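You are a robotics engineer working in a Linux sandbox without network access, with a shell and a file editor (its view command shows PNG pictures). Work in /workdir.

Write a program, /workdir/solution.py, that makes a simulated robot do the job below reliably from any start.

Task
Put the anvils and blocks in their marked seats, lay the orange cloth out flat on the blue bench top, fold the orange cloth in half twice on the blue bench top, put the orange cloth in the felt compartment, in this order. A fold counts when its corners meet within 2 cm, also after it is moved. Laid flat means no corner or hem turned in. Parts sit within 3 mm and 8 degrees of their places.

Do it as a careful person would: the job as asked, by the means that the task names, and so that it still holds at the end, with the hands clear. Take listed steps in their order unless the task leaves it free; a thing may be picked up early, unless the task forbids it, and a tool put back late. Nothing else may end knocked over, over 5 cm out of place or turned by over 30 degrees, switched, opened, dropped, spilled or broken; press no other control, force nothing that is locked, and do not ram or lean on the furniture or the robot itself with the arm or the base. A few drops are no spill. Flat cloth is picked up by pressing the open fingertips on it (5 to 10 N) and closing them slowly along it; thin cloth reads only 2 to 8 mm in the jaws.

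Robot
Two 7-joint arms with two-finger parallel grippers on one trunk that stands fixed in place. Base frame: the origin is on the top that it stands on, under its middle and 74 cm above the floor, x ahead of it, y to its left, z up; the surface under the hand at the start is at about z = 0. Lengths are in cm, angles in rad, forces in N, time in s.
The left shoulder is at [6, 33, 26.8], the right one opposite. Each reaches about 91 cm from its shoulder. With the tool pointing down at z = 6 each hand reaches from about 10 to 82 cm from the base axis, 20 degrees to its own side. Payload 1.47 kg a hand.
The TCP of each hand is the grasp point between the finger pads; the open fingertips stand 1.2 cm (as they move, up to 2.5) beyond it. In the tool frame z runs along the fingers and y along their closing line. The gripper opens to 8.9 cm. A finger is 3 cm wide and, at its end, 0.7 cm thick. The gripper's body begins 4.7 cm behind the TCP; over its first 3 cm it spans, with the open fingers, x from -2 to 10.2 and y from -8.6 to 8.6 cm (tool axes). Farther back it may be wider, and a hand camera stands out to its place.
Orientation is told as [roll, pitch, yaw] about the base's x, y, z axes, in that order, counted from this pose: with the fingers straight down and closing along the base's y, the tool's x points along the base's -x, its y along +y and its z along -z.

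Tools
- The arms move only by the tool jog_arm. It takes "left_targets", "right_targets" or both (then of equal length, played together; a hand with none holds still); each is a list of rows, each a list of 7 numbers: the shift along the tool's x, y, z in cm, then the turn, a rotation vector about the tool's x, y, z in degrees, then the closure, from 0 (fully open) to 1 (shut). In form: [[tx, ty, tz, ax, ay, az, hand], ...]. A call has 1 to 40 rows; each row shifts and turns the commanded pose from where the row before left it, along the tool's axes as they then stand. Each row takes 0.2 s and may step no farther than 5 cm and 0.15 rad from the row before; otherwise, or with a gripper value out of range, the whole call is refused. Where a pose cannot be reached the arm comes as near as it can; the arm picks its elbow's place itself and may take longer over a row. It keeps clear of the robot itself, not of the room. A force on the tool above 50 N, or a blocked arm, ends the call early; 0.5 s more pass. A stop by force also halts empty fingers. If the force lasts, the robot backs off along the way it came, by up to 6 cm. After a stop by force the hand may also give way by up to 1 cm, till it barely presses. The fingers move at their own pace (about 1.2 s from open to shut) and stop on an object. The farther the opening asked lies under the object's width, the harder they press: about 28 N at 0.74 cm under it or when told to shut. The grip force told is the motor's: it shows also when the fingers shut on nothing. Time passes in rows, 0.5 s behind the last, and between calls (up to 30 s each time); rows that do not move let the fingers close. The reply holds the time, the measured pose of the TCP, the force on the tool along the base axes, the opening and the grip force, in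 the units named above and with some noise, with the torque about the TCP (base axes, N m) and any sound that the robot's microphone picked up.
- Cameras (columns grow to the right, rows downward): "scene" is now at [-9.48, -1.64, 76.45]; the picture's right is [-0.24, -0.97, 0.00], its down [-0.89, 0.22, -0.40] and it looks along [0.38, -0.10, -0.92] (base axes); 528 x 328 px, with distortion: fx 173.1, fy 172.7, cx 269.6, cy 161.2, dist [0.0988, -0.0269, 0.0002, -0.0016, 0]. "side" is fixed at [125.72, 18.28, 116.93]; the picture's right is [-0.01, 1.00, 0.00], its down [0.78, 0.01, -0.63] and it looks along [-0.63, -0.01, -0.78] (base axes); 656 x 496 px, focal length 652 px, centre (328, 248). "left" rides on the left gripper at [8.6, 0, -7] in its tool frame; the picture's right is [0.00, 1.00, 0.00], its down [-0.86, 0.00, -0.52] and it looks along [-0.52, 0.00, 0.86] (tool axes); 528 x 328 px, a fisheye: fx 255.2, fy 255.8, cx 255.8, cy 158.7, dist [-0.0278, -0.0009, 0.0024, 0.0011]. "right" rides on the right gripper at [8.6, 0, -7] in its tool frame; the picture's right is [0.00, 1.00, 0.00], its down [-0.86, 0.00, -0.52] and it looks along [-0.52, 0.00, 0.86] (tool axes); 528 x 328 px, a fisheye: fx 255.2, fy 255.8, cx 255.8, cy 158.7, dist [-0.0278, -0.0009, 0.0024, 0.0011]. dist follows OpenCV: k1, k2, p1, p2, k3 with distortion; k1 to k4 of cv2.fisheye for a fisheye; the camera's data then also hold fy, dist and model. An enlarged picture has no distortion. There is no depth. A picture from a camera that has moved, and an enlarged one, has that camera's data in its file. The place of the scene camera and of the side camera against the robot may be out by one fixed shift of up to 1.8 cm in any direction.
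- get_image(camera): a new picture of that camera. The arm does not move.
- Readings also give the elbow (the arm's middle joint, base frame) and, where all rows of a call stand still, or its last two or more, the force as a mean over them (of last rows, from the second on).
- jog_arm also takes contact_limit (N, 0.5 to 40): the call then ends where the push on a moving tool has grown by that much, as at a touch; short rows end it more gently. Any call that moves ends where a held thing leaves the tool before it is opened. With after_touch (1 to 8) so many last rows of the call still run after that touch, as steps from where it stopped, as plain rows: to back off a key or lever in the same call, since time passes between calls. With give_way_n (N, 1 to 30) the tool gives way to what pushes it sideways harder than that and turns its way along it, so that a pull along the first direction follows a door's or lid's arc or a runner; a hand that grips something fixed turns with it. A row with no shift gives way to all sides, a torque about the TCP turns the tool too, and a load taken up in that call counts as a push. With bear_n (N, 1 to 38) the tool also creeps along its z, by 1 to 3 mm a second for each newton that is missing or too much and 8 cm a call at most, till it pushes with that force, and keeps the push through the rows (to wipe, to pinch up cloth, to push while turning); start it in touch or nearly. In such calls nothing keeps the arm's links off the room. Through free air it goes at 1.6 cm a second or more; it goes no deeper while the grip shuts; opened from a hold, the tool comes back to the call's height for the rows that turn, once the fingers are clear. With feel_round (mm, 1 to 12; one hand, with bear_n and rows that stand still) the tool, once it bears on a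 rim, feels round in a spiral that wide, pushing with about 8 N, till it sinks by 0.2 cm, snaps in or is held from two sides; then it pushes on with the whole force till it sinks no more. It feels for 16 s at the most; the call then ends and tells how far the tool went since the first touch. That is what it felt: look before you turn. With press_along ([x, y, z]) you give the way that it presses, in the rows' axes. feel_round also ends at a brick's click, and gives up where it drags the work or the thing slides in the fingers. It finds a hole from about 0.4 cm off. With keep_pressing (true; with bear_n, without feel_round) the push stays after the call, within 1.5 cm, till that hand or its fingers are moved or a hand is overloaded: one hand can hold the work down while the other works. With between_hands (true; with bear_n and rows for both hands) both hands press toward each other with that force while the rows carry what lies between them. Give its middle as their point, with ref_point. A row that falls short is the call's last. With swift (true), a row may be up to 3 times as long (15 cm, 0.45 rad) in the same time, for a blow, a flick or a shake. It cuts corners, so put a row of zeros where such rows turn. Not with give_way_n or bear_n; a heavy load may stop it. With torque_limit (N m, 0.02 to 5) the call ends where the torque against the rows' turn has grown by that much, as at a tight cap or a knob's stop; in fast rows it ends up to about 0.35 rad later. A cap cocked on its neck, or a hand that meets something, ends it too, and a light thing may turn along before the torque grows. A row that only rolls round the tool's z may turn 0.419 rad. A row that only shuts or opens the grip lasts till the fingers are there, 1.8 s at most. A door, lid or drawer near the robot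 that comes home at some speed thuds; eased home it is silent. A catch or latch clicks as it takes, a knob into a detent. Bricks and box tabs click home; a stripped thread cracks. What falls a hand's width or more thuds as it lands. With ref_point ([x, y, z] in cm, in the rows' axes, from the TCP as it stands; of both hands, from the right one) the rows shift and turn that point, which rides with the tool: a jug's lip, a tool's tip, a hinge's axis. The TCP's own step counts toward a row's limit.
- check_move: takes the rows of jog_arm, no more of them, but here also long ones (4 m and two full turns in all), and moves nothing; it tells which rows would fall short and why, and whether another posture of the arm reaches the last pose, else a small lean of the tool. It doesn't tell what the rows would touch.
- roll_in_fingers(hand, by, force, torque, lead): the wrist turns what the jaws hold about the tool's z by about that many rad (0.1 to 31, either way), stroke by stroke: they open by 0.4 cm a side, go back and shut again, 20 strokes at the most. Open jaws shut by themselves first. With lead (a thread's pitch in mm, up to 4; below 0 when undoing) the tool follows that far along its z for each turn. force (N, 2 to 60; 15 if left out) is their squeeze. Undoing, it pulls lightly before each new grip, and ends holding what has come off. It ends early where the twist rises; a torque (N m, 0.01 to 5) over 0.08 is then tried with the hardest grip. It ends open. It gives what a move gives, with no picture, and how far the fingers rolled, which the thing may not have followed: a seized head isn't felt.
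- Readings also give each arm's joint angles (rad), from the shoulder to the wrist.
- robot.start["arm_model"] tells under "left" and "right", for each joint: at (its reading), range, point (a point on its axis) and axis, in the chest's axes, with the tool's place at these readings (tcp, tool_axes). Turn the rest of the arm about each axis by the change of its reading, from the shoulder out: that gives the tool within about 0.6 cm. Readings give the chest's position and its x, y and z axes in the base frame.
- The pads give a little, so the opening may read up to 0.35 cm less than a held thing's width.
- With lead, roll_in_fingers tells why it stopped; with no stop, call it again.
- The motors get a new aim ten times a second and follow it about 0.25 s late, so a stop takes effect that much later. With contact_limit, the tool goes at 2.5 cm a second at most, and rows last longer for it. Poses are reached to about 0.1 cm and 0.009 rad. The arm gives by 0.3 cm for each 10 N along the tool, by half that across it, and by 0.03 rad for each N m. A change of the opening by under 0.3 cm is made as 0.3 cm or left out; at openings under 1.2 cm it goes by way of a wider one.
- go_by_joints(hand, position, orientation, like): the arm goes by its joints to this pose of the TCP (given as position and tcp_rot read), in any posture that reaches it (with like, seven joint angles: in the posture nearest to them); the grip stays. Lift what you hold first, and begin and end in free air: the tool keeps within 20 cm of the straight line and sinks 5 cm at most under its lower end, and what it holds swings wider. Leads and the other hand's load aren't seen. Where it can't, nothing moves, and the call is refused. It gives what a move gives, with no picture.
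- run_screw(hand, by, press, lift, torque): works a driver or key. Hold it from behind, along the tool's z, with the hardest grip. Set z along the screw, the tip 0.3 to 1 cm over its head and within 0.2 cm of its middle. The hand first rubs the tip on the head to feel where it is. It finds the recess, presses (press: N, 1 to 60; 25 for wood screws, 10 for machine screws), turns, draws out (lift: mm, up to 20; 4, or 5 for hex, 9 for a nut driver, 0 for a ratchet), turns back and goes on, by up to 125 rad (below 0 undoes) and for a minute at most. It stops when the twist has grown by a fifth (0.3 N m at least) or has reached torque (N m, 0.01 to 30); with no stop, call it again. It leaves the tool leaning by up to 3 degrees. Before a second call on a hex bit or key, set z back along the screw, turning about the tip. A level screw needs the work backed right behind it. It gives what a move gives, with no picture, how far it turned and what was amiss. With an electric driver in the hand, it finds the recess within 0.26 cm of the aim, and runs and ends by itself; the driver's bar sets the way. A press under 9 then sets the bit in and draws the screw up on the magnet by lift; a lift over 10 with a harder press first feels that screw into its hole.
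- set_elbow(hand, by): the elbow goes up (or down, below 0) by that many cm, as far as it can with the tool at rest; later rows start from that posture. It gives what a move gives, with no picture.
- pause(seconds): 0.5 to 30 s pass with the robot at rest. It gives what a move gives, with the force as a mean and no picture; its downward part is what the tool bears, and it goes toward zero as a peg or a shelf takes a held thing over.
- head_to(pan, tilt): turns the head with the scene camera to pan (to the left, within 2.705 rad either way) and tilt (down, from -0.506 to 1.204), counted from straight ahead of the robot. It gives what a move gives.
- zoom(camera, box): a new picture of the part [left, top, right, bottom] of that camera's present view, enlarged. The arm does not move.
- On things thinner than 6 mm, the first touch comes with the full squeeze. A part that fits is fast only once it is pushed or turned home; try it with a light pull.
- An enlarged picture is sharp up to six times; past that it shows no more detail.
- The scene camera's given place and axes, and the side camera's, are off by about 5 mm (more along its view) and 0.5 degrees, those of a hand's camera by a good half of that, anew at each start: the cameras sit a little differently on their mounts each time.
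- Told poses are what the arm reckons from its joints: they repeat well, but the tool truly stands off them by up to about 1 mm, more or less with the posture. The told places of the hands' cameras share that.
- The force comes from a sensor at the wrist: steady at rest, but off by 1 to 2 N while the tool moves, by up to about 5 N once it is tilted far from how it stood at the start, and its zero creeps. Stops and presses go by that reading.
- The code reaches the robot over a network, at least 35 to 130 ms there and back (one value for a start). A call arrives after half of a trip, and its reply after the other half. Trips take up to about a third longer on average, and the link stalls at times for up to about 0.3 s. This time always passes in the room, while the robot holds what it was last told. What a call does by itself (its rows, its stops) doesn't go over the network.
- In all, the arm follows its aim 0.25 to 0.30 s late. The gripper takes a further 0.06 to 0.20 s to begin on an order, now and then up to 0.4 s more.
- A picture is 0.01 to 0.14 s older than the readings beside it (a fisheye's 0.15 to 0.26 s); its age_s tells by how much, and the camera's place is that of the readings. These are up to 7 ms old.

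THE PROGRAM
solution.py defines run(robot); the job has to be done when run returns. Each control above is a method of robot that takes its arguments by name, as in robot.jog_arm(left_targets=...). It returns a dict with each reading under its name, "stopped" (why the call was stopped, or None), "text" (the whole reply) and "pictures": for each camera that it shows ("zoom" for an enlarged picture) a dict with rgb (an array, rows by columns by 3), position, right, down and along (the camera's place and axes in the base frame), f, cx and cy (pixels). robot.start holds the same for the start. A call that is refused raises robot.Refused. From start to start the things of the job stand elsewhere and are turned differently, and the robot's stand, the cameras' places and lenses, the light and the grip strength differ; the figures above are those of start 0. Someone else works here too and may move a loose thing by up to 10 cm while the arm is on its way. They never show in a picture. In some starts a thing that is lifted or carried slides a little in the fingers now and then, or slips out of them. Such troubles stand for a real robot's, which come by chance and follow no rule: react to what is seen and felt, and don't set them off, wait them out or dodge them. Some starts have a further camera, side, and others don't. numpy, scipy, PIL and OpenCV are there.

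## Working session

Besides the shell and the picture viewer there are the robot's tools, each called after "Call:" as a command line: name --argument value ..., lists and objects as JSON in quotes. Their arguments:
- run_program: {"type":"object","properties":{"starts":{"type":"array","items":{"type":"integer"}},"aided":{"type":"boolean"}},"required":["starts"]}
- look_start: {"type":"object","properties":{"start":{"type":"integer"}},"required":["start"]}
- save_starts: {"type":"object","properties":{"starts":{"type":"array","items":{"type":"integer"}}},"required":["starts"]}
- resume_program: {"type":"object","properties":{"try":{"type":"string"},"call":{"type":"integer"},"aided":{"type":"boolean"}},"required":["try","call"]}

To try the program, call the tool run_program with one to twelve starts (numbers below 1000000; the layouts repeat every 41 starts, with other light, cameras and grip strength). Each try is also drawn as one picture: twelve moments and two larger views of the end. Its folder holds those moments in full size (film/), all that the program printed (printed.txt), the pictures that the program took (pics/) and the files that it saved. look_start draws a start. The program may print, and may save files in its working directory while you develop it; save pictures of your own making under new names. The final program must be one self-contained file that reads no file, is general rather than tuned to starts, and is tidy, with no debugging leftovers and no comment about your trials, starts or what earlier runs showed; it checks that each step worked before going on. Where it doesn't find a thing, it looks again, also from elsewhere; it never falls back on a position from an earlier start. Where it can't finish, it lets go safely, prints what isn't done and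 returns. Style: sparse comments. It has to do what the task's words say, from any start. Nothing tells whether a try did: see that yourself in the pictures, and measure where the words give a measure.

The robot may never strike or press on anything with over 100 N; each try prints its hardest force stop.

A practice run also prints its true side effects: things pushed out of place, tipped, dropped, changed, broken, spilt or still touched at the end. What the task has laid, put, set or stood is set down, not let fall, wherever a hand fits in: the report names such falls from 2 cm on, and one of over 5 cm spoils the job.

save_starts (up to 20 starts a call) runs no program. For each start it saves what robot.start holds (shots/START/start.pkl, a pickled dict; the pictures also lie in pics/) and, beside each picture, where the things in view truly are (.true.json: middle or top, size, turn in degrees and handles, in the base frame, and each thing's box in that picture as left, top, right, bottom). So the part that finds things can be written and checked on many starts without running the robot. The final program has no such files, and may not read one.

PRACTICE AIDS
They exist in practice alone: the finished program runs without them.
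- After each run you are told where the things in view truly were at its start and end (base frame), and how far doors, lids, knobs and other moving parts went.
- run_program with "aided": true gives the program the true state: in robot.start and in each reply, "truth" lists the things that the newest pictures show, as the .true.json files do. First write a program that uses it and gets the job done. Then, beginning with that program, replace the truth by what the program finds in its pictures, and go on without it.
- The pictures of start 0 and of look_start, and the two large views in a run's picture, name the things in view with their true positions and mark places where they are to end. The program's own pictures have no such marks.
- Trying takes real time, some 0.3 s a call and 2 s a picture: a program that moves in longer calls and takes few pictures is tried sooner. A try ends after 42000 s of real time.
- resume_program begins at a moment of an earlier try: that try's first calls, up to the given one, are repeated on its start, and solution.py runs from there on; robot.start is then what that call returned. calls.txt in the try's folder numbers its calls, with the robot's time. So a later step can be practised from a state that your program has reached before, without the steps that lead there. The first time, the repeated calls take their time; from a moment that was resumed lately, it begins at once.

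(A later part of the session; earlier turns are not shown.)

```bash
cd /workdir; cat dev.py helds.py looks.py seq.py mock.py f4.py; ls runs | grep 037; nproc; free -g
```

```text
import pickle,glob,sys,time,numpy as np
np.set_printoptions(precision=3,suppress=True,linewidth=200)
from mont import mont
def load_src(g,*names):
    for n in names: exec(compile(open(f'/workdir/src/{n}.py').read(),f'/workdir/src/{n}.py','exec'),g)
def data(s,run='006'):
    d=pickle.load(open(f'/workdir/runs/{run}_start{s}/data.pkl','rb'))
    d['T']={t['name']:t for t in d['truth']}
    return d
S=[0,1,2,3,4,7,9,11,12,13,15,22]
DEVSRC='''
def mkview(l,mount=Pose()):
    return View(l['pic'],mount,[x.placed(Pose(*l['tool'])) for x in gripper_solids(l.get('width',8.9))])
def draw(view,items,up=1,crop=None):
    im=cv2.resize(view.rgb[...,::-1],None,fx=up,fy=up,interpolation=cv2.INTER_CUBIC)
    for shape,pose in items:
        p=view.project(pose(shape.outline(pose.inv()(view.pose.p))[0])) if hasattr(shape,'outline') else view.project(pose(shape))
        for q in (p+.5)*up-.5:
            if np.all(np.abs(q)<1e4): cv2.circle(im,tuple(np.round(q*8).astype(int).tolist()),6,(0,0,255),-1,cv2.LINE_AA,3)
    if crop is not None:
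        c=view.project(crop[0])*up; r=crop[1]*view.f[0]/norm(crop[0]-view.pose.p)*up
        im=cv2.getRectSubPix(im,(int(2*r),int(2*r)),tuple(map(float,c)))
    return im
'''
DEVSRC+='''
def unplain(x):
    if isinstance(x,dict):
        if x.get('kind')=='pose': return Pose(x['p'],x['R'])
        if x.get('kind')=='view':
            v=View.__new__(View); v.rgb=x['rgb']; v.tone=None; v.told=unplain(x['told']); v.pose=unplain(x['pose']); v.f=x['f']; v.centre=x['centre']; v.lens=x['lens']
            v.size=np.array(v.rgb.shape[1::-1]); v.fingers=[Solid(h,unplain(p),r) for h,p,r in x['fingers']]; return v
        return {k:unplain(v) for k,v in x.items()}
    if isinstance(x,list): return [unplain(v) for v in x]
    return x
def kept(run,s,n):
    f=glob.glob(f'/workdir/runs/{run:03d}_start{s}/d{n:03d}_*.pkl' if isinstance(n,int) else f'/workdir/runs/{run:03d}_start{s}/d*_{n}.pkl')
    return unplain(pickle.load(open(f[0],'rb'))) if isinstance(n,int) else [unplain(pickle.load(open(g,'rb'))) for g in sorted(f)]
'''
"""helds.py run cols size s:n,n,n ..."""
from dev import *
import cv2
run,cols,size=map(int,sys.argv[1:4]); ims=[]
for a in sys.argv[4:]:
    s,ns=a.split(':')
    for n in ns.split(','):
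        f=glob.glob(f'runs/{run:03d}_start{s}/d{int(n):03d}_*.pkl')
        im=cv2.resize(pickle.load(open(f[0],'rb'))['view']['rgb'][...,::-1],(size,size),interpolation=cv2.INTER_AREA) if f else np.zeros((size,size,3),np.uint8)
        cv2.putText(im,f'{s}#{n}',(2,12),0,.45,(0,255,255),1); ims.append(im)
ims+=[np.zeros_like(ims[0])]*(-len(ims)%cols)
cv2.imwrite('pics/m.png',np.vstack([np.hstack(ims[i:i+cols]) for i in range(0,len(ims),cols)]))
"""looks.py run size start... : rectified look pictures per start with true corners"""
from dev import *
load_src(globals(),'base','shapes','vision','survey'); exec(DEVSRC)
run,size=int(sys.argv[1]),int(sys.argv[2]); rows=[]
N=1600//size
for a in sys.argv[3:]:
    s,lo=map(int,(a+":0").split(":")[:2])
    row=[]
    for f in sorted(glob.glob(f"runs/{run:03d}_start{s}/d*_look.pkl"))[lo:lo+N]:
        d=unplain(pickle.load(open(f,'rb'))); v=d['view']; case=d['case']
        T=[t for t in d['truth'] or [] if t['name']=='orange cloth']
        o=d['outline']; c=case.inv()((o.max(0)+o.min(0))/2) if o is not None else FELT
        half=21 if o is not None and norm(o.max(0)-o.min(0))>33 else 14
        g=(pixel_grid([size,size])/size*2-1)*half
        P=case(np.dstack([c[0]+g[...,0],c[1]-g[...,1],0*g[...,0]+c[2]]))
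        im=np.ascontiguousarray(sample(v.rgb,v.project(P))[...,::-1])
        for t in T:
            for i,q in enumerate(case.inv()(t['own_corners'])):
                x,y=int(((q[0]-c[0])/half+1)*size/2),int(((c[1]-q[1])/half+1)*size/2)
                cv2.circle(im,(x,y),2,(255,255,255),-1); cv2.putText(im,str(i),(x+3,y-3),0,.35,(255,255,255),1)
        cv2.putText(im,f'{s}#{int(f.split("/")[-1][1:4])} {c[0]:.0f},{c[1]:.0f} h{half}',(2,12),0,.4,(0,255,255),1)
        row.append(im)
    rows.append(row)
n=max(map(len,rows))
cv2.imwrite('pics/m.png',np.vstack([np.hstack(r+[np.zeros((size,size,3),np.uint8)]*(n-len(r))) for r in rows]))
"""seq.py run : one line per start with the cloth actions and the share lying open after each"""
import sys,glob,re
for f in sorted(glob.glob(f'runs/{int(sys.argv[1]):03d}_start*/log.txt'),key=lambda f:int(re.search(r'start(\d+)',f)[1])):
    o=[]
    for l in open(f):
        t=l.split('] ',1)[1]
        if t.startswith('look'):
            m=re.search(r'#(\d+) (\d+)',t); o.append(f'{int(m[2])//10}')
        elif t.startswith('draw out'): o.append('D')
        elif t.startswith('spread'): o.append('S')
        elif t.startswith('ACT'): o.append(t.split()[1])
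        elif t.startswith('TROUBLE'): o.append('!'+''.join(w[0] for w in t.split()[2:]))
        elif t.startswith(('FOLDED','STOWED')): o.append(t[0]+'='+t.split()[-1].strip(')'))
        elif 'out of reach' in t and not t.startswith('CRASH'): o.append('short')
        elif t.startswith('CRASH') and 'OutOfTime' not in t: o.append('CRASH')
    print(re.search(r'start(\d+)',f)[1]+':',' '.join(o))
"""dry run of the cloth code: kinematics only, scripted outlines"""
import os,pickle,sys
os.makedirs('/tmp/mock',exist_ok=True); os.chdir('/tmp/mock')
exec(compile(open('/workdir/solution.py').read(),'/workdir/solution.py','exec'))
CASEP=Pose([27.635,-1.495,0],turn(UP*np.pi/4))
SCRIPT=[[(30,-8),(45,-6),(48,8),(34,8)],[(26,-8),(48,-4),(50,18),(27,21)],[(17,17),(33,-8),(50,16)],[(18,-13),(48,-13),(47,14),(44,16),(18,17.5)],[(18,-13),(47,-13),(49.2,-10.8),(49.2,18.2),(18,18.2)],[(16.8,-5.8),(47.5,-5.8),(47.5,9.5),(16.8,9.5)],[(18,-5),(33.6,-5),(33.6,10.6),(18,10.6)],[(-7.8,-5),(7.8,-5),(7.8,10.6),(-7.8,10.6)]]
class Mock:
    class Refused(Exception): pass
    def __init__(s):
        s.start=pickle.load(open('/workdir/shots/%s/start.pkl'%(sys.argv[1] if len(sys.argv)>1 else 0),'rb')); s.s=dict(s.start); s.stage=0; s.closed=False; s.r=Rig(s)
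    def jog_arm(s,left_targets=None,right_targets=None,**o):
        for h,rows in (('left',left_targets),('right',right_targets)):
            if rows is None: continue
            assert 1<=len(rows)<=40
            s.r.state=s.s; P=s.r.pose(h)
            for r in rows:
                assert norm(np.array(r[:3]))<=5 and norm(np.radians(r[3:6]))<=(.15 if norm(np.array(r[:5]))>1e-6 else .419) and 0<=r[6]<=1,r
                P=P@Pose(r[:3],turn(np.radians(r[3:6])))
                w=s.r.wrist_turn(h,P)
            s.s[h+'_position']=P.p.tolist(); s.s[h+'_tcp_rot']=Rotation.from_matrix(P.R@TOOL_DOWN).as_euler('xyz').tolist()
            s.s[h+'_width']=max([.2,.2,.2,.2,.2,.42,.8,.8][min(s.stage,7)],(1-r[6])*8.9); s.s[h+'_joint angles']=[0]*6+[w*SIDE[h]]
            s.low=min(getattr(s,'low',9),min((1-r[6])*8.9 for r in rows)); s.s[h+'_ft_force']=[0,0,max(0,(tip_reach(s.s[h+'_width'])-P.p[2]+.1)/.03)]
            n=len(rows)
        c=rows[-1][6]==1 if rows else left_targets[-1][6]==1
        if s.stage>8: raise OutOfTime()
        s.closed=c; s.s['time']+=n*.2+.7
        s.s.update(stopped=None,text=''); return dict(s.s)
    def check_move(s,**k): return dict(text='every row is in reach')
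    def get_image(s,camera):
        s.r.state=s.s; P=s.r.pose(camera); p=dict(s.start['pictures'][camera])
        R=P.R@np.array([[0,1,0],[-.856,0,-.517],[-.517,0,.856]]).T
        p.update(position=P(CAMERA_AT),right=R[:,0],down=R[:,1],along=R[:,2]); return dict(pictures={camera:p})
    def zoom(s,camera,box):
        p=s.get_image(camera)['pictures'][camera]; k=528/(box[2]-box[0])*.9
        p.update(model=None,f=p['f']*k,fy=p['f']*k,cx=(p['cx']-(box[0]+box[2])/2)*k+264,cy=(p['cy']-(box[1]+box[3])/2)*k+264,rgb=np.full((528,528,3),(90,120,170),np.uint8))
        q=View(p).project(CASEP([(u,v,.6+1.8*(s.stage>6)) for u,v in SCRIPT[min(s.stage,7)]]))
        cv2.fillPoly(p['rgb'],[np.clip(q,-5e3,5e3).astype(np.int32)],(220,130,30)); return dict(pictures=dict(zoom=p))
def fake_site(self,rig):
    self.rig=rig; self.case=CASEP; self.views=[]; b=self.bench=Bench.__new__(Bench); b.plan=Plan(CASEP.p,85,.5)
    q=CASEP.inv()(b.plan.points); b.map=clearance((abs(q[...,0]-15.1)<60)&(abs(q[...,1]-9.1)<35.5),.5)
Site.__init__=fake_site
Seating.__init__=lambda *a:None; Seating.run=lambda *a:None
Folding.free_corner=lambda s,h,g,*a:g
CNT=iter([3,3,0,0,3,3,0,0,3,0]+[0]*99)
layer_corners=lambda v,c,*a:np.array([c,c+next(CNT)])
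peek=lambda *a:None
Folding.find_brink=lambda *a:-26.8; Site.measure=lambda *a:None
_sl=Folding.slide
def sl(self,spot,layers,shift,spin=0.0):
    _sl(self,spot,layers,shift,spin); k=min(self.rig.robot.stage,7)
    P=CASEP([(u,v,0) for u,v in SCRIPT[k]]); P=(P-spot)@turn(UP*spin).T+spot+shift
    SCRIPT[k]=[tuple(p[:2]) for p in CASEP.inv()(P)]
Folding.slide=sl
_db=debug
def debug(tag,*a):
    _db(tag,*a); r=DEV['rig'].robot
    if tag=='pinched' or tag=='clasped' and r.stage==6: r.stage+=1
    if tag=='ACT' and a[0]=='i': SCRIPT[4]=[(18,-13),(49.2,-13),(49.2,18.2),(18,18.2)]
    if tag=='ACT' and a[0]=='DONE': SCRIPT[7]=SCRIPT[7]
run(Mock())
print(*[l[:900 if 'CRASH' in l else 150] for l in open('log.txt') if ' jog:' not in l and 'peek' not in l and 'ed: {' not in l and 'down:' not in l and ' no:' not in l and 'hand:' not in l and 'closed' not in l and 'slid' not in l][-int(os.environ.get('N',70)):],sep='')
"""f4.py run: one line per second fold: fold-1 offsets, widths, free end, result (corners relative to c)"""
import sys,re,numpy as np,ast,glob
def f(a): return ','.join('%.1f'%x for x in a)
T=lambda r:np.array(ast.literal_eval(re.search(r'\((\[\[.*?\]\]), ',r)[1]))
for fn in sorted(glob.glob(f'runs/{int(sys.argv[1]):03d}_start*/log.txt')):
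    s=re.search(r'start(\d+)',fn)[1]; L=[l.split('] ',1)[-1] for l in open(fn).read().split('\n') if ' jog:' not in l]
    for i,t in enumerate(L):
        if not t.startswith('ACT: f2'): continue
        k=max(k for k in range(i) if L[k].startswith('corner')); C=T(L[k]); o=np.argsort(C[:,2]); bot=sorted(o[:2],key=lambda i:C[i,0]); top=sorted(o[2:],key=lambda i:C[i,0]); ids=[bot[0],top[0],bot[1],top[1]]
        b,a,d,c=T(L[max(k for k in range(i) if L[k].startswith('look'))])[ids]
        out=[s,'a-b',f((a-b)[:2]),'c-d',f((c-d)[:2]),'|']
        for k in range(i+1,len(L)):
            t=L[k]
            if t.startswith(('clasped','pinched')): out.append(t[0]+t[9:14].strip('[] '))
            elif t.startswith('ACT: re'): out.append('re')
            elif t.startswith('corner') and not L[k+1].startswith('corner'):
                b,a,d,c=T(t)[ids]; out.append('[d-c '+f((d-c))+']')
            elif t.startswith('front') and ' right ' in t:
                C=T(t)[ids]; b,a,d,c=C; out.append('\n      '+t.split()[1]+' d '+f(d-c)+' b '+f(b-c)+' a '+f(a-c)+' E %.2f est %s'%(np.linalg.norm(C[:,None]-C,axis=-1).max(),t.split()[5]))
            elif t.startswith('ACT: st'): out.append('STOW')
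            elif t.startswith(('TROUBLE','STOWED')): out.append(t[:34]); break
        print(*out)
037_start103
037_start105
037_start107
037_start108
037_start110
037_start111
037_start82
037_start83
037_start84
037_start96
037_start97
037_start98
2
               total        used        free      shared  buff/cache   available
Mem:               3           0           3           0           0           3
Swap:              0           0           0
```

```bash
cd /workdir; sed -n 140,269p src/survey.py; python f4.py 37 | cut -c1-200; head -5 runs/037_start83/calls.txt; grep -n "ACT" runs/037_start83/log.txt | head -20
```

```text
        rotations = [tilt @ spin for tilt in tilts(11, 34) for spin in spins(20)]
        rotations += [spin @ turn(axis * np.pi / 2) for axis in np.eye(3)[:2] for spin in spins(20)]
        guesses = search_poses(distinct, shape, rotations, middle, 1.9, screens, 12)
    else:
        guesses = search_poses(distinct, VEE_BODY if shape is VEE_ANVIL else shape, tilts(11.25), middle, 1.9, screens, 10)
    if shape is VEE_ANVIL:
        guesses = [search_poses(distinct, shape, [g.R @ spin for spin in spins(14)], g.p, 0.4, screens, 1)[0] for g in guesses]
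        guesses += search_poses(distinct, shape, [t @ spin for t in tilts(11, 12) for spin in spins(14)], middle, 1.9, screens, 4)
    fits = [fit_pose(distinct, shape, guess, screens, (0.3, 0.2, 0.2, 0.12)) for guess in guesses]
    return fit_pose(distinct, shape, max(fits, key=lambda fit: fit[1])[0], screens)


def silhouette(view, shape, pose):
    mask = np.zeros(view.rgb.shape[:2], np.uint8)
    corners = cv2.convexHull(np.clip(view.project(pose(shape.points * 1.1)), -3e3, 3e3).astype(np.int32))
    return cv2.fillConvexPoly(mask, corners, 1) > 0


def right_way_round(views, pose):
    """Of the four poses in which a block has the same outline, the one that puts its lettering where it is seen."""
    def lettering(option):
        points = option(np.dstack([*np.meshgrid(np.linspace(-1.15, 1.15, 47), np.linspace(-1.8, -1.1, 15)), np.full((15, 47), 0.9)]))
        patches = [np.log(sample(v.rgb, v.project(points)).mean(-1) + 10) for v in views
                   if in_sight(v, points).all() and unit(v.pose.p - option.p) @ option.R[:, 2] > 0.3]
        return np.mean([np.abs(blur(p, 1) - blur(p, 6)).mean() for p in patches] or 0.028)

    return max((Pose(pose.p, pose.R * signs) for signs in ([1, 1, 1], [-1, -1, 1], [1, -1, -1], [-1, 1, -1])), key=lettering)


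def find_parts(views, case, bench, wanted, known):
    """Poses of the wanted parts: the strongest patch of part-like pixels is explained first, and so on."""
    screens = CASE.placed(case)
    evidence = [part_evidence(view, case, bench) for view in views]
    plan = Plan(case([0, -10, 0]), 36, 0.4)
    on_bench = bench.depth(plan.points) > -0.5
    levels = (1.6, 2.4, 3.2, 4.0, 4.8)
    sights = [[(v.project(plan.points + UP * z), in_sight(v, plan.points + UP * z)) for v in views] for z in levels]
    found = dict(known)
    for _ in range(len(wanted) + 5):
        missing = [name for name in wanted if name not in found]
        if not missing:
            break
        for view, image in zip(views, evidence):
            for name, pose in found.items():
                image[silhouette(view, SHAPES[name], pose)] = 0
        votes = np.array([blur(sum(sample(image, pixels) * seen[..., None] for image, (pixels, seen) in zip(evidence, row))
                               / np.maximum(sum(seen for _, seen in row), 0.6 * len(views))[..., None], 1.8) for row in sights])
        peak = np.unravel_index((votes.sum(-1) * on_bench).argmax(), votes.shape[:3])
        grey, dark, yellow = votes[peak]
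        if grey + dark + yellow < 0.12:
            break
        middle = at_height(plan.points[peak[1:]], np.clip(levels[peak[0]] - 0.5, 2.2, 3.4))
        on_bench &= norm(plan.points - at_height(middle, 0)) > 1.8
        likeness = {"brass block": 2 * yellow - 0.1, "vee anvil": 2 * dark + 0.2 * grey - yellow,
                    "steel block": grey - yellow, "flat anvil": grey + 0.3 * dark - yellow}
        others = screens + [s for name, pose in found.items() for s in SHAPES[name].placed(pose)]
        fits = {}
        for name in sorted(missing, key=lambda n: -likeness[n]):
            if likeness[name] > 0 and not any(fit[1] > SURE for fit in fits.values()):
                fits[name] = locate(views, SHAPES[name], middle, others)
        debug("candidate", case.inv()(middle), votes[peak], {n[:3]: round(float(f[1]), 2) for n, f in fits.items()})
        name = max(fits, key=lambda n: fits[n][1], default=None)
        if name and fits[name][1] > LIKELY:
            found[name] = right_way_round(views, fits[name][0]) if SHAPES[name] is BLOCK else fits[name][0]
    return found


class Site:
    """The case and the bench round it, as the hand cameras have measured them."""

    def __init__(self, rig):
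        self.rig = rig
        self.case = self.spot_case()
        self.views = self.measure("left", self.views_of_case)
        self.bench = Bench(self.views, self.case)

    def spot_case(self):
        rig, spots = self.rig, [np.array([32.0, y, 0]) for y in (0, 25, -15)]
        for pan in (None, -0.7, 0.0, 0.7):
            if pan is not None:
                rig.note(rig.robot.head_to(pan=pan, tilt=1.1))
            felt = find_felt(rig.picture("scene"))
            if felt is not None:
                spots.insert(0, felt)
                break
        rig.park("right")
        for spot in spots:
            for swing in (1.0, 2.2):
                rig.travel("left", camera_pose(spot, 40, heading(spot - rig.shoulder["left"]) + swing, 0.35))
                case = rough_case(rig.close_up("left", spot, 24))
                if case:
                    return case
        raise Trouble("the anvil case was not found")

    def refit(self, hand, views):
        """Take the camera's calibration and the case's place from the views, if they show enough of the case."""
        for guess in (self.case, rough_case(views[0])):
            mount, case, agreement = calibrate(views, guess or self.case)
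            debug("calibrated", hand, mount.p, np.degrees(rotvec(mount.R)), case.p, np.degrees(heading(case.R[:, 0])), agreement)
            if agreement > 0.4:
                self.rig.mount[hand], self.case = mount, case
                return True
            for view in views:
                view.pose = view.told @ self.rig.mount[hand]
        return False

    def measure(self, hand, take_views):
        for turned in (0.0, 0.25, -0.25):
            views = take_views(turned)
            if self.refit(hand, views):
                return views
        raise Trouble(f"the {hand} camera could not be calibrated")

    def views_of_case(self, turned=0.0):
        self.rig.park("right")
        views = []
        for yaw in np.radians([-45, 60, 180]) + heading(self.case.R[:, 0]) + turned:
            self.rig.travel("left", camera_pose(self.case([0, -5, 3]), 34, yaw, 0.42), FULL_OPEN)
            views.append(self.rig.close_up("left", self.case([0, -3, 3]), 17))
        return views

    def views_of_parts(self, turned=0.0, middle=None):
        self.rig.park("left")
        middle = self.case([1, -12, 2]) if middle is None else middle
        views = []
        for yaw, slant in np.radians([(-90, 8), (-175, 32), (-270, 32), (-335, 28)]):
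            yaw += heading(self.case.R[:, 0]) + turned
            self.rig.travel("right", camera_pose(middle - 3 * self.case.R[:, 1] + 4 * level(yaw), 38, yaw, slant), FULL_OPEN)
            views += [self.rig.close_up("right", middle, 25), self.rig.close_up("right", middle - 4 * self.case.R[:, 1], 15)]
        return views
103 a-b 0.3,-0.7 c-d 0.4,0.8 | c0.20 p0.16 p0.24 [d-c -1.1,0.2,-0.1] re [d-c -0.7,-0.1,0.1] re [d-c -0.8,0.0,0.1] re TROUBLE: the cloth's free end woul
103 a-b 0.9,-0.7 c-d 0.9,0.5 | c0.20 p0.24 [d-c -0.2,0.7,-0.1] 
      #127 d -0.4,0.6,0.0 b -0.9,1.2,0.8 a 0.6,-0.1,0.0 E 2.14 est 2.06 
      #129 d -0.4,0.5,0.0 b -0.9,1.0,0.7 a 0.4,-0.2,0.2 E 1.84 est 2.02 STOW c0.32 
      #138 d -0.8,-0.6,-0.2 b -1.6,-1.0,0.6 a -0.8,0.4,0.2 E 1.98 est 1.23 STOWED: [ 9.27 10.01  1.8 ] ('ERR'
107 a-b 0.8,-0.5 c-d 0.7,0.6 | c0.20 p0.16 p0.2 [d-c -0.9,0.9,0.3] 
      #63 d -1.0,0.8,0.0 b -1.3,-0.1,0.0 a -0.2,-0.6,0.4 E 1.66 est 1.30 
      #65 d -1.0,0.8,0.0 b -1.3,-0.1,0.0 a -0.2,-0.6,0.4 E 1.66 est 1.31 STOW c0.24 c0.20 TROUBLE: the right hand did not ca
107 a-b 0.6,0.3 c-d 0.4,1.1 | c0.20 p0.08 p0.2 [d-c -1.5,1.6,0.0] re [d-c -1.1,1.2,0.0] 
      #112 d -1.2,1.0,0.0 b -0.5,0.3,0.9 a 0.3,-0.4,1.9 E 2.80 est 6.18 
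      #114 d -1.1,1.0,0.0 b 0.6,-0.6,0.2 a 0.8,-1.1,1.0 E 3.00 est 3.06 TROUBLE: the cloth's corners do no
107 a-b 0.6,-0.5 c-d 0.4,1.0 | c0.20 p0.16 p0.68 [d-c -2.4,-1.4,0.1] 
      #152 d -2.0,-1.8,0.0 b -2.4,-2.0,0.1 a -1.0,-3.1,0.0 E 3.26 est 1.78 
      #154 d -2.3,-1.6,0.1 b -2.5,-2.0,0.3 a -1.0,-3.4,0.1 E 3.55 est 2.15 TROUBLE: the cloth's corners do no
108 a-b 0.7,-0.9 c-d 0.7,1.4 | c0.22 p0.22 [d-c -0.6,0.2,0.1] 
      #178 d -0.5,0.1,0.0 b -0.8,1.2,0.4 a 0.5,-0.7,0.2 E 2.31 est 2.29 
      #180 d -0.6,0.0,0.0 b -0.8,1.1,0.5 a 0.5,-0.8,0.2 E 2.32 est 2.38 TROUBLE: the cloth's corners do no
110 a-b 0.6,-0.7 c-d 0.6,0.6 | c0.19 p0.28 [d-c -0.4,0.3,0.0] 
      #56 d -0.5,0.2,0.0 b -2.3,1.6,0.0 a -1.5,0.5,0.5 E 2.80 est 2.87 
      #58 d -0.5,0.2,0.0 b -2.4,1.4,0.0 a -1.7,0.4,0.4 E 2.78 est 2.85 TROUBLE: the cloth's corners do no
110 a-b 0.9,-0.1 c-d 1.3,0.6 | c0.19 p0.25 [d-c 0.4,0.6,1.1] 
      #174 d 0.0,0.3,0.3 b -1.2,-0.4,0.5 a 0.4,-0.6,0.4 E 1.62 est 1.48 
      #176 d 0.0,0.3,0.3 b -1.1,-0.6,0.5 a 0.0,-0.3,0.4 E 1.44 est 1.15 STOW c0.31 
      #185 d -0.4,-0.2,0.2 b 0.4,-1.3,0.2 a -0.6,0.2,0.4 E 1.81 est 2.02 STOWED: [9.56 9.05 1.8 ] ('ERR', 1
111 a-b 0.4,0.4 c-d 0.1,-0.4 | TROUBLE: the cloth's layers do not
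111 a-b 0.9,-1.0 c-d 0.6,0.7 | c0.20 p0.16 p0.23 [d-c -1.8,0.6,-0.2] 
      #99 d -1.8,0.3,-0.1 b -2.4,1.4,-0.1 a -2.5,0.6,0.0 E 2.78 est 6.24 
      #101 d -1.8,0.3,0.0 b -2.2,1.1,0.0 a -2.3,0.1,0.1 E 2.46 est 2.37 TROUBLE: the cloth's corners do no
111 a-b 0.7,-0.8 c-d -0.3,0.7 | c0.20 p0.29 [d-c -0.9,0.3,0.2] 
      #137 d -1.0,0.3,0.0 b -0.3,0.9,0.1 a -0.7,0.2,0.1 E 1.04 est 6.21 
      #139 d -1.0,0.2,0.0 b -0.3,0.8,0.1 a -0.8,0.2,0.2 E 1.02 est 6.32 STOW c0.23 c0.16 TROUBLE: the right hand did not ca
111 a-b 0.2,-0.9 c-d 0.9,1.1 | c0.20 p0.29 [d-c -0.8,0.6,0.0] 
      #186 d -0.8,0.5,0.0 b -2.7,4.8,0.0 a -3.0,3.3,0.0 E 5.51 est 4.36 
      #188 d -0.8,0.5,0.0 b -2.7,4.8,0.0 a -3.0,3.3,0.0 E 5.51 est 4.36 TROUBLE: the cloth's corners do no
82 a-b 0.6,-1.1 c-d 1.0,0.7 | c0.20 p0.2 [d-c -1.3,0.7,0.4] 
      #56 d -0.9,0.4,0.0 b -1.9,1.3,0.5 a -0.9,-0.4,0.4 E 2.36 est 1.99 
      #58 d -1.1,0.5,0.0 b -2.0,1.3,0.3 a -1.0,-0.4,0.5 E 2.40 est 1.95 TROUBLE: the cloth's corners do no
82 a-b 0.0,-0.2 c-d 0.4,0.5 | c0.23 p0.4 [d-c -1.1,0.8,0.5] 
      #104 d -1.1,0.6,0.0 b -1.3,0.8,0.0 a -1.0,0.0,1.2 E 1.56 est 1.31 
      #106 d -1.1,0.6,0.0 b -1.3,0.8,0.0 a -0.9,0.0,1.3 E 1.58 est 1.29 STOW c0.23 c0.23 TROUBLE: the right hand did not ca
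83 a-b 0.8,-0.6 c-d 0.5,0.9 | c0.19 p0.15 p0.3 [d-c -1.9,0.7,0.5] 
      #56 d -1.5,0.4,0.3 b -4.1,1.6,0.0 a -3.0,1.3,0.3 E 4.40 est 4.36 
      #58 d -1.4,0.5,0.2 b -4.2,1.1,0.0 a -3.0,0.8,0.1 E 4.34 est 4.35 TROUBLE: the cloth's corners do no
83 a-b 1.2,-0.2 c-d 0.4,1.4 | c0.19 p0.19 [d-c -0.7,0.1,0.0] 
      #112 d -0.7,0.0,0.0 b -1.0,-0.1,0.1 a -1.0,0.7,0.2 E 1.24 est 1.04 
      #114 d -0.8,0.1,0.0 b -1.0,-0.1,0.1 a -1.1,0.7,0.2 E 1.32 est 0.93 STOW c0.27 
      #123 d 0.1,-1.0,0.0 b 0.4,-1.0,0.1 a -0.8,-1.4,0.2 E 1.62 est 0.61 STOWED: [9.13 9.75 1.8 ] ('ERR', 1
84 a-b 0.9,-0.1 c-d 0.4,0.6 | c0.19 p0.19 [d-c -1.4,1.2,0.0] 
      #87 d -1.4,0.9,0.0 b -1.9,1.2,0.0 a -0.6,0.1,0.3 E 2.25 est 2.23 
      #89 d -1.4,1.0,0.0 b -1.9,1.2,0.0 a -1.1,-0.2,0.1 E 2.25 est 1.65 TROUBLE: the cloth's corners do no
84 a-b -0.2,-0.2 c-d 0.5,0.8 | c0.19 p0.53 [d-c -2.5,1.2,-0.4] re [d-c -2.3,1.2,-0.5] re [d-c -2.3,1.2,-0.6] re TROUBLE: the cloth's free end woul
84 a-b -0.2,-0.8 c-d 0.7,0.8 | c0.19 p0.34 [d-c -1.9,1.4,-0.6] re [d-c -1.8,1.4,-0.6] re [d-c -2.0,1.4,-0.6] re TROUBLE: the cloth's free end woul
84 a-b 0.2,1.1 c-d -0.1,0.4 | c0.19 p0.19 [d-c -2.6,1.2,-0.4] re [d-c -2.5,1.0,-0.3] re [d-c -2.2,0.9,-0.2] re TROUBLE: the cloth's free end woul
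96 a-b 0.3,-0.6 c-d 0.3,0.7 | c0.21 p0.44 [d-c -1.0,0.7,0.6] 
      #47 d -1.1,0.5,0.0 b -2.3,0.3,0.0 a -1.7,-0.1,0.2 E 2.32 est 0.74 
      #49 d -1.0,0.5,0.0 b -2.2,0.1,0.0 a -1.7,-0.2,0.3 E 2.20 est 0.78 TROUBLE: the cloth's corners do no
96 a-b 0.5,0.2 c-d 0.1,1.0 | c0.21 p0.36 [d-c -1.0,0.8,0.1] 
      #97 d -1.1,0.6,0.0 b -1.5,0.4,0.0 a -0.6,0.1,0.1 E 1.55 est 1.51 
      #99 d -1.1,0.5,0.0 b -1.4,0.2,0.0 a -0.6,0.0,0.1 E 1.41 est 0.87 STOW c0.31 
      #108 d -0.8,-0.7,0.0 b -0.5,-1.0,0.1 a -0.5,-0.3,0.3 E 1.12 est 0.94 STOWED: [8.6  8.95 1.8 ] ('ERR', 1
97 a-b 0.7,-0.2 c-d 0.8,0.7 | c0.20 p0.36 [d-c -1.9,1.9,0.3] re [d-c -1.4,1.5,0.3] re [d-c -1.4,1.5,0.3] re TROUBLE: the cloth's free end woul
97 a-b 0.3,-0.2 c-d 0.3,0.7 | c0.20 p0.49 [d-c -0.5,0.4,0.0] 
      #107 d -0.5,0.3,0.0 b 0.0,0.6,0.1 a -0.1,0.4,1.5 E 1.56 est 4.42 STOW c0.32 
      #116 d -0.5,-0.5,0.0 b -0.6,0.5,0.2 a -0.3,0.5,0.9 E 1.36 est 1.70 STOWED: [8.77 8.8  1.8 ] ('ERR', 1
98 a-b 0.5,-0.4 c-d 0.8,0.9 | c0.20 p0.0 p0.2 [d-c -0.2,0.7,1.0] 
      #65 d -0.5,0.4,0.0 b -1.0,-0.1,0.0 a -0.2,-0.3,0.1 E 1.00 est 1.02 STOW c0.33 
      #74 d -0.1,-1.1,0.1 b 1.0,-1.8,0.0 a 1.2,-0.8,0.1 E 2.06 est 1.20 
      #75 d -0.1,-1.1,0.1 b 1.0,-1.8,0.0 a 1.2,-0.8,0.1 E 2.06 est 1.16 TROUBLE: the cloth's corners do no
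98 a-b 0.6,0.0 c-d 0.9,1.8 | c0.20 p0.25 [d-c -0.7,0.2,0.9] 
      #110 d -1.0,0.0,0.2 b -1.1,-0.4,0.2 a 0.4,-1.0,0.4 E 1.73 est 1.66 
      #112 d -1.0,0.1,0.3 b -1.0,-0.3,0.3 a 0.4,-0.9,0.4 E 1.72 est 1.62 STOW c0.20 TROUBLE: the cloth's layers do not
98 a-b 0.8,-0.3 c-d -0.4,0.9 | c0.20 p0.2 [d-c -2.4,-1.9,0.0] re [d-c -3.0,-1.3,0.0] re [d-c -3.1,-1.1,0.0] re TROUBLE: the cloth's free end woul
98 a-b 0.5,-0.6 c-d -0.4,0.9 | c0.20 p0.2 [d-c -1.5,0.1,0.1] 
      #185 d -1.3,-0.1,0.1 b -1.1,1.9,0.1 a -1.3,-0.1,1.4 E 2.39 est 3.61 
      #187 d -1.3,-0.1,0.0 b -0.6,1.8,0.1 a -1.3,-0.3,0.4 E 2.23 est 1.81 TROUBLE: the cloth's corners do no
1 0.1 s get_image
2 3.9 s jog_arm
3 7.1 s jog_arm
4 7.2 s get_image
5 7.2 s zoom
109:[170 254] ACT: D 0.33 [ 39.1  -17.59   0.  ]
124:[201 408] ACT: R+ 2.17 {'left': np.float64(0.08069821724850758), 'right': np.float64(0.8695340089488036)} [42.11 19.05 29.07 -5.46] 20.83 2.17
144:[230 570] ACT: R- 2.68 {'left': np.float64(0.6374057852037152), 'right': np.float64(0.9557182138034531)} [34.69  1.47 55.11 11.98] 18.28 2.68
161:[259 714] ACT: He 1.96 181.16 24.60
180:[291 877] ACT: He 2.42 180.14 26.97
199:[324 1024] ACT: f1
225:[364 1192] ACT: f2
285:[453 1616] ACT: i [27.29  9.03  0.22]
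290:[464 1644] ACT: i [26.61 -5.14  0.44]
304:[491 1692] ACT: D 0.96 [27.59  5.34  0.  ]
319:[521 1811] ACT: R+e 3.32 {'left': np.float64(0.6503521092717925), 'right': np.float64(0.9644831635605984)} [41.33 21.8  28.12 -4.51] 26.32 3.32
332:[538 1870] ACT: R+e 3.42 {'left': np.float64(0.7380711653399226), 'right': np.float64(0.9381433594284685)} [39.8  21.73 29.39 -5.47] 26.83 3.42
354:[556 1915] ACT: D 0.72 [44.22 13.83  0.  ]
378:[588 1998] ACT: R- 2.34 {'left': np.float64(0.5379929960544664), 'right': np.float64(0.8933801532124235)} [33.04 -4.07 50.57 16.38] 19.19 2.37
392:[606 2057] ACT: D 0 [44.27  6.16  0.  ]
443:[639 2145] ACT: D 0.89 [37.75  1.72  0.  ]
459:[676 2241] ACT: R+ 2.55 {'left': np.float64(0.4832266210343381), 'right': np.float64(0.9686379647159228)} [ 37.86   8.11  29.04 -13.92] 17.83 2.55
482:[707 2362] ACT: D 0.96 [39.03  1.23  0.  ]
501:[744 2448] ACT: R- 2.67 {'left': np.float64(0.6573039830393224), 'right': np.float64(0.9647443048977489)} [22.05 -8.65 42.07 -9.47] 17.57 2.67
518:[772 2538] ACT: R+ 2.94 {'left': np.float64(0.8377204692650486), 'right': np.float64(0.7235582286733117)} [ 25.86  11.72  25.28 -16.45] 23.42 2.94
```

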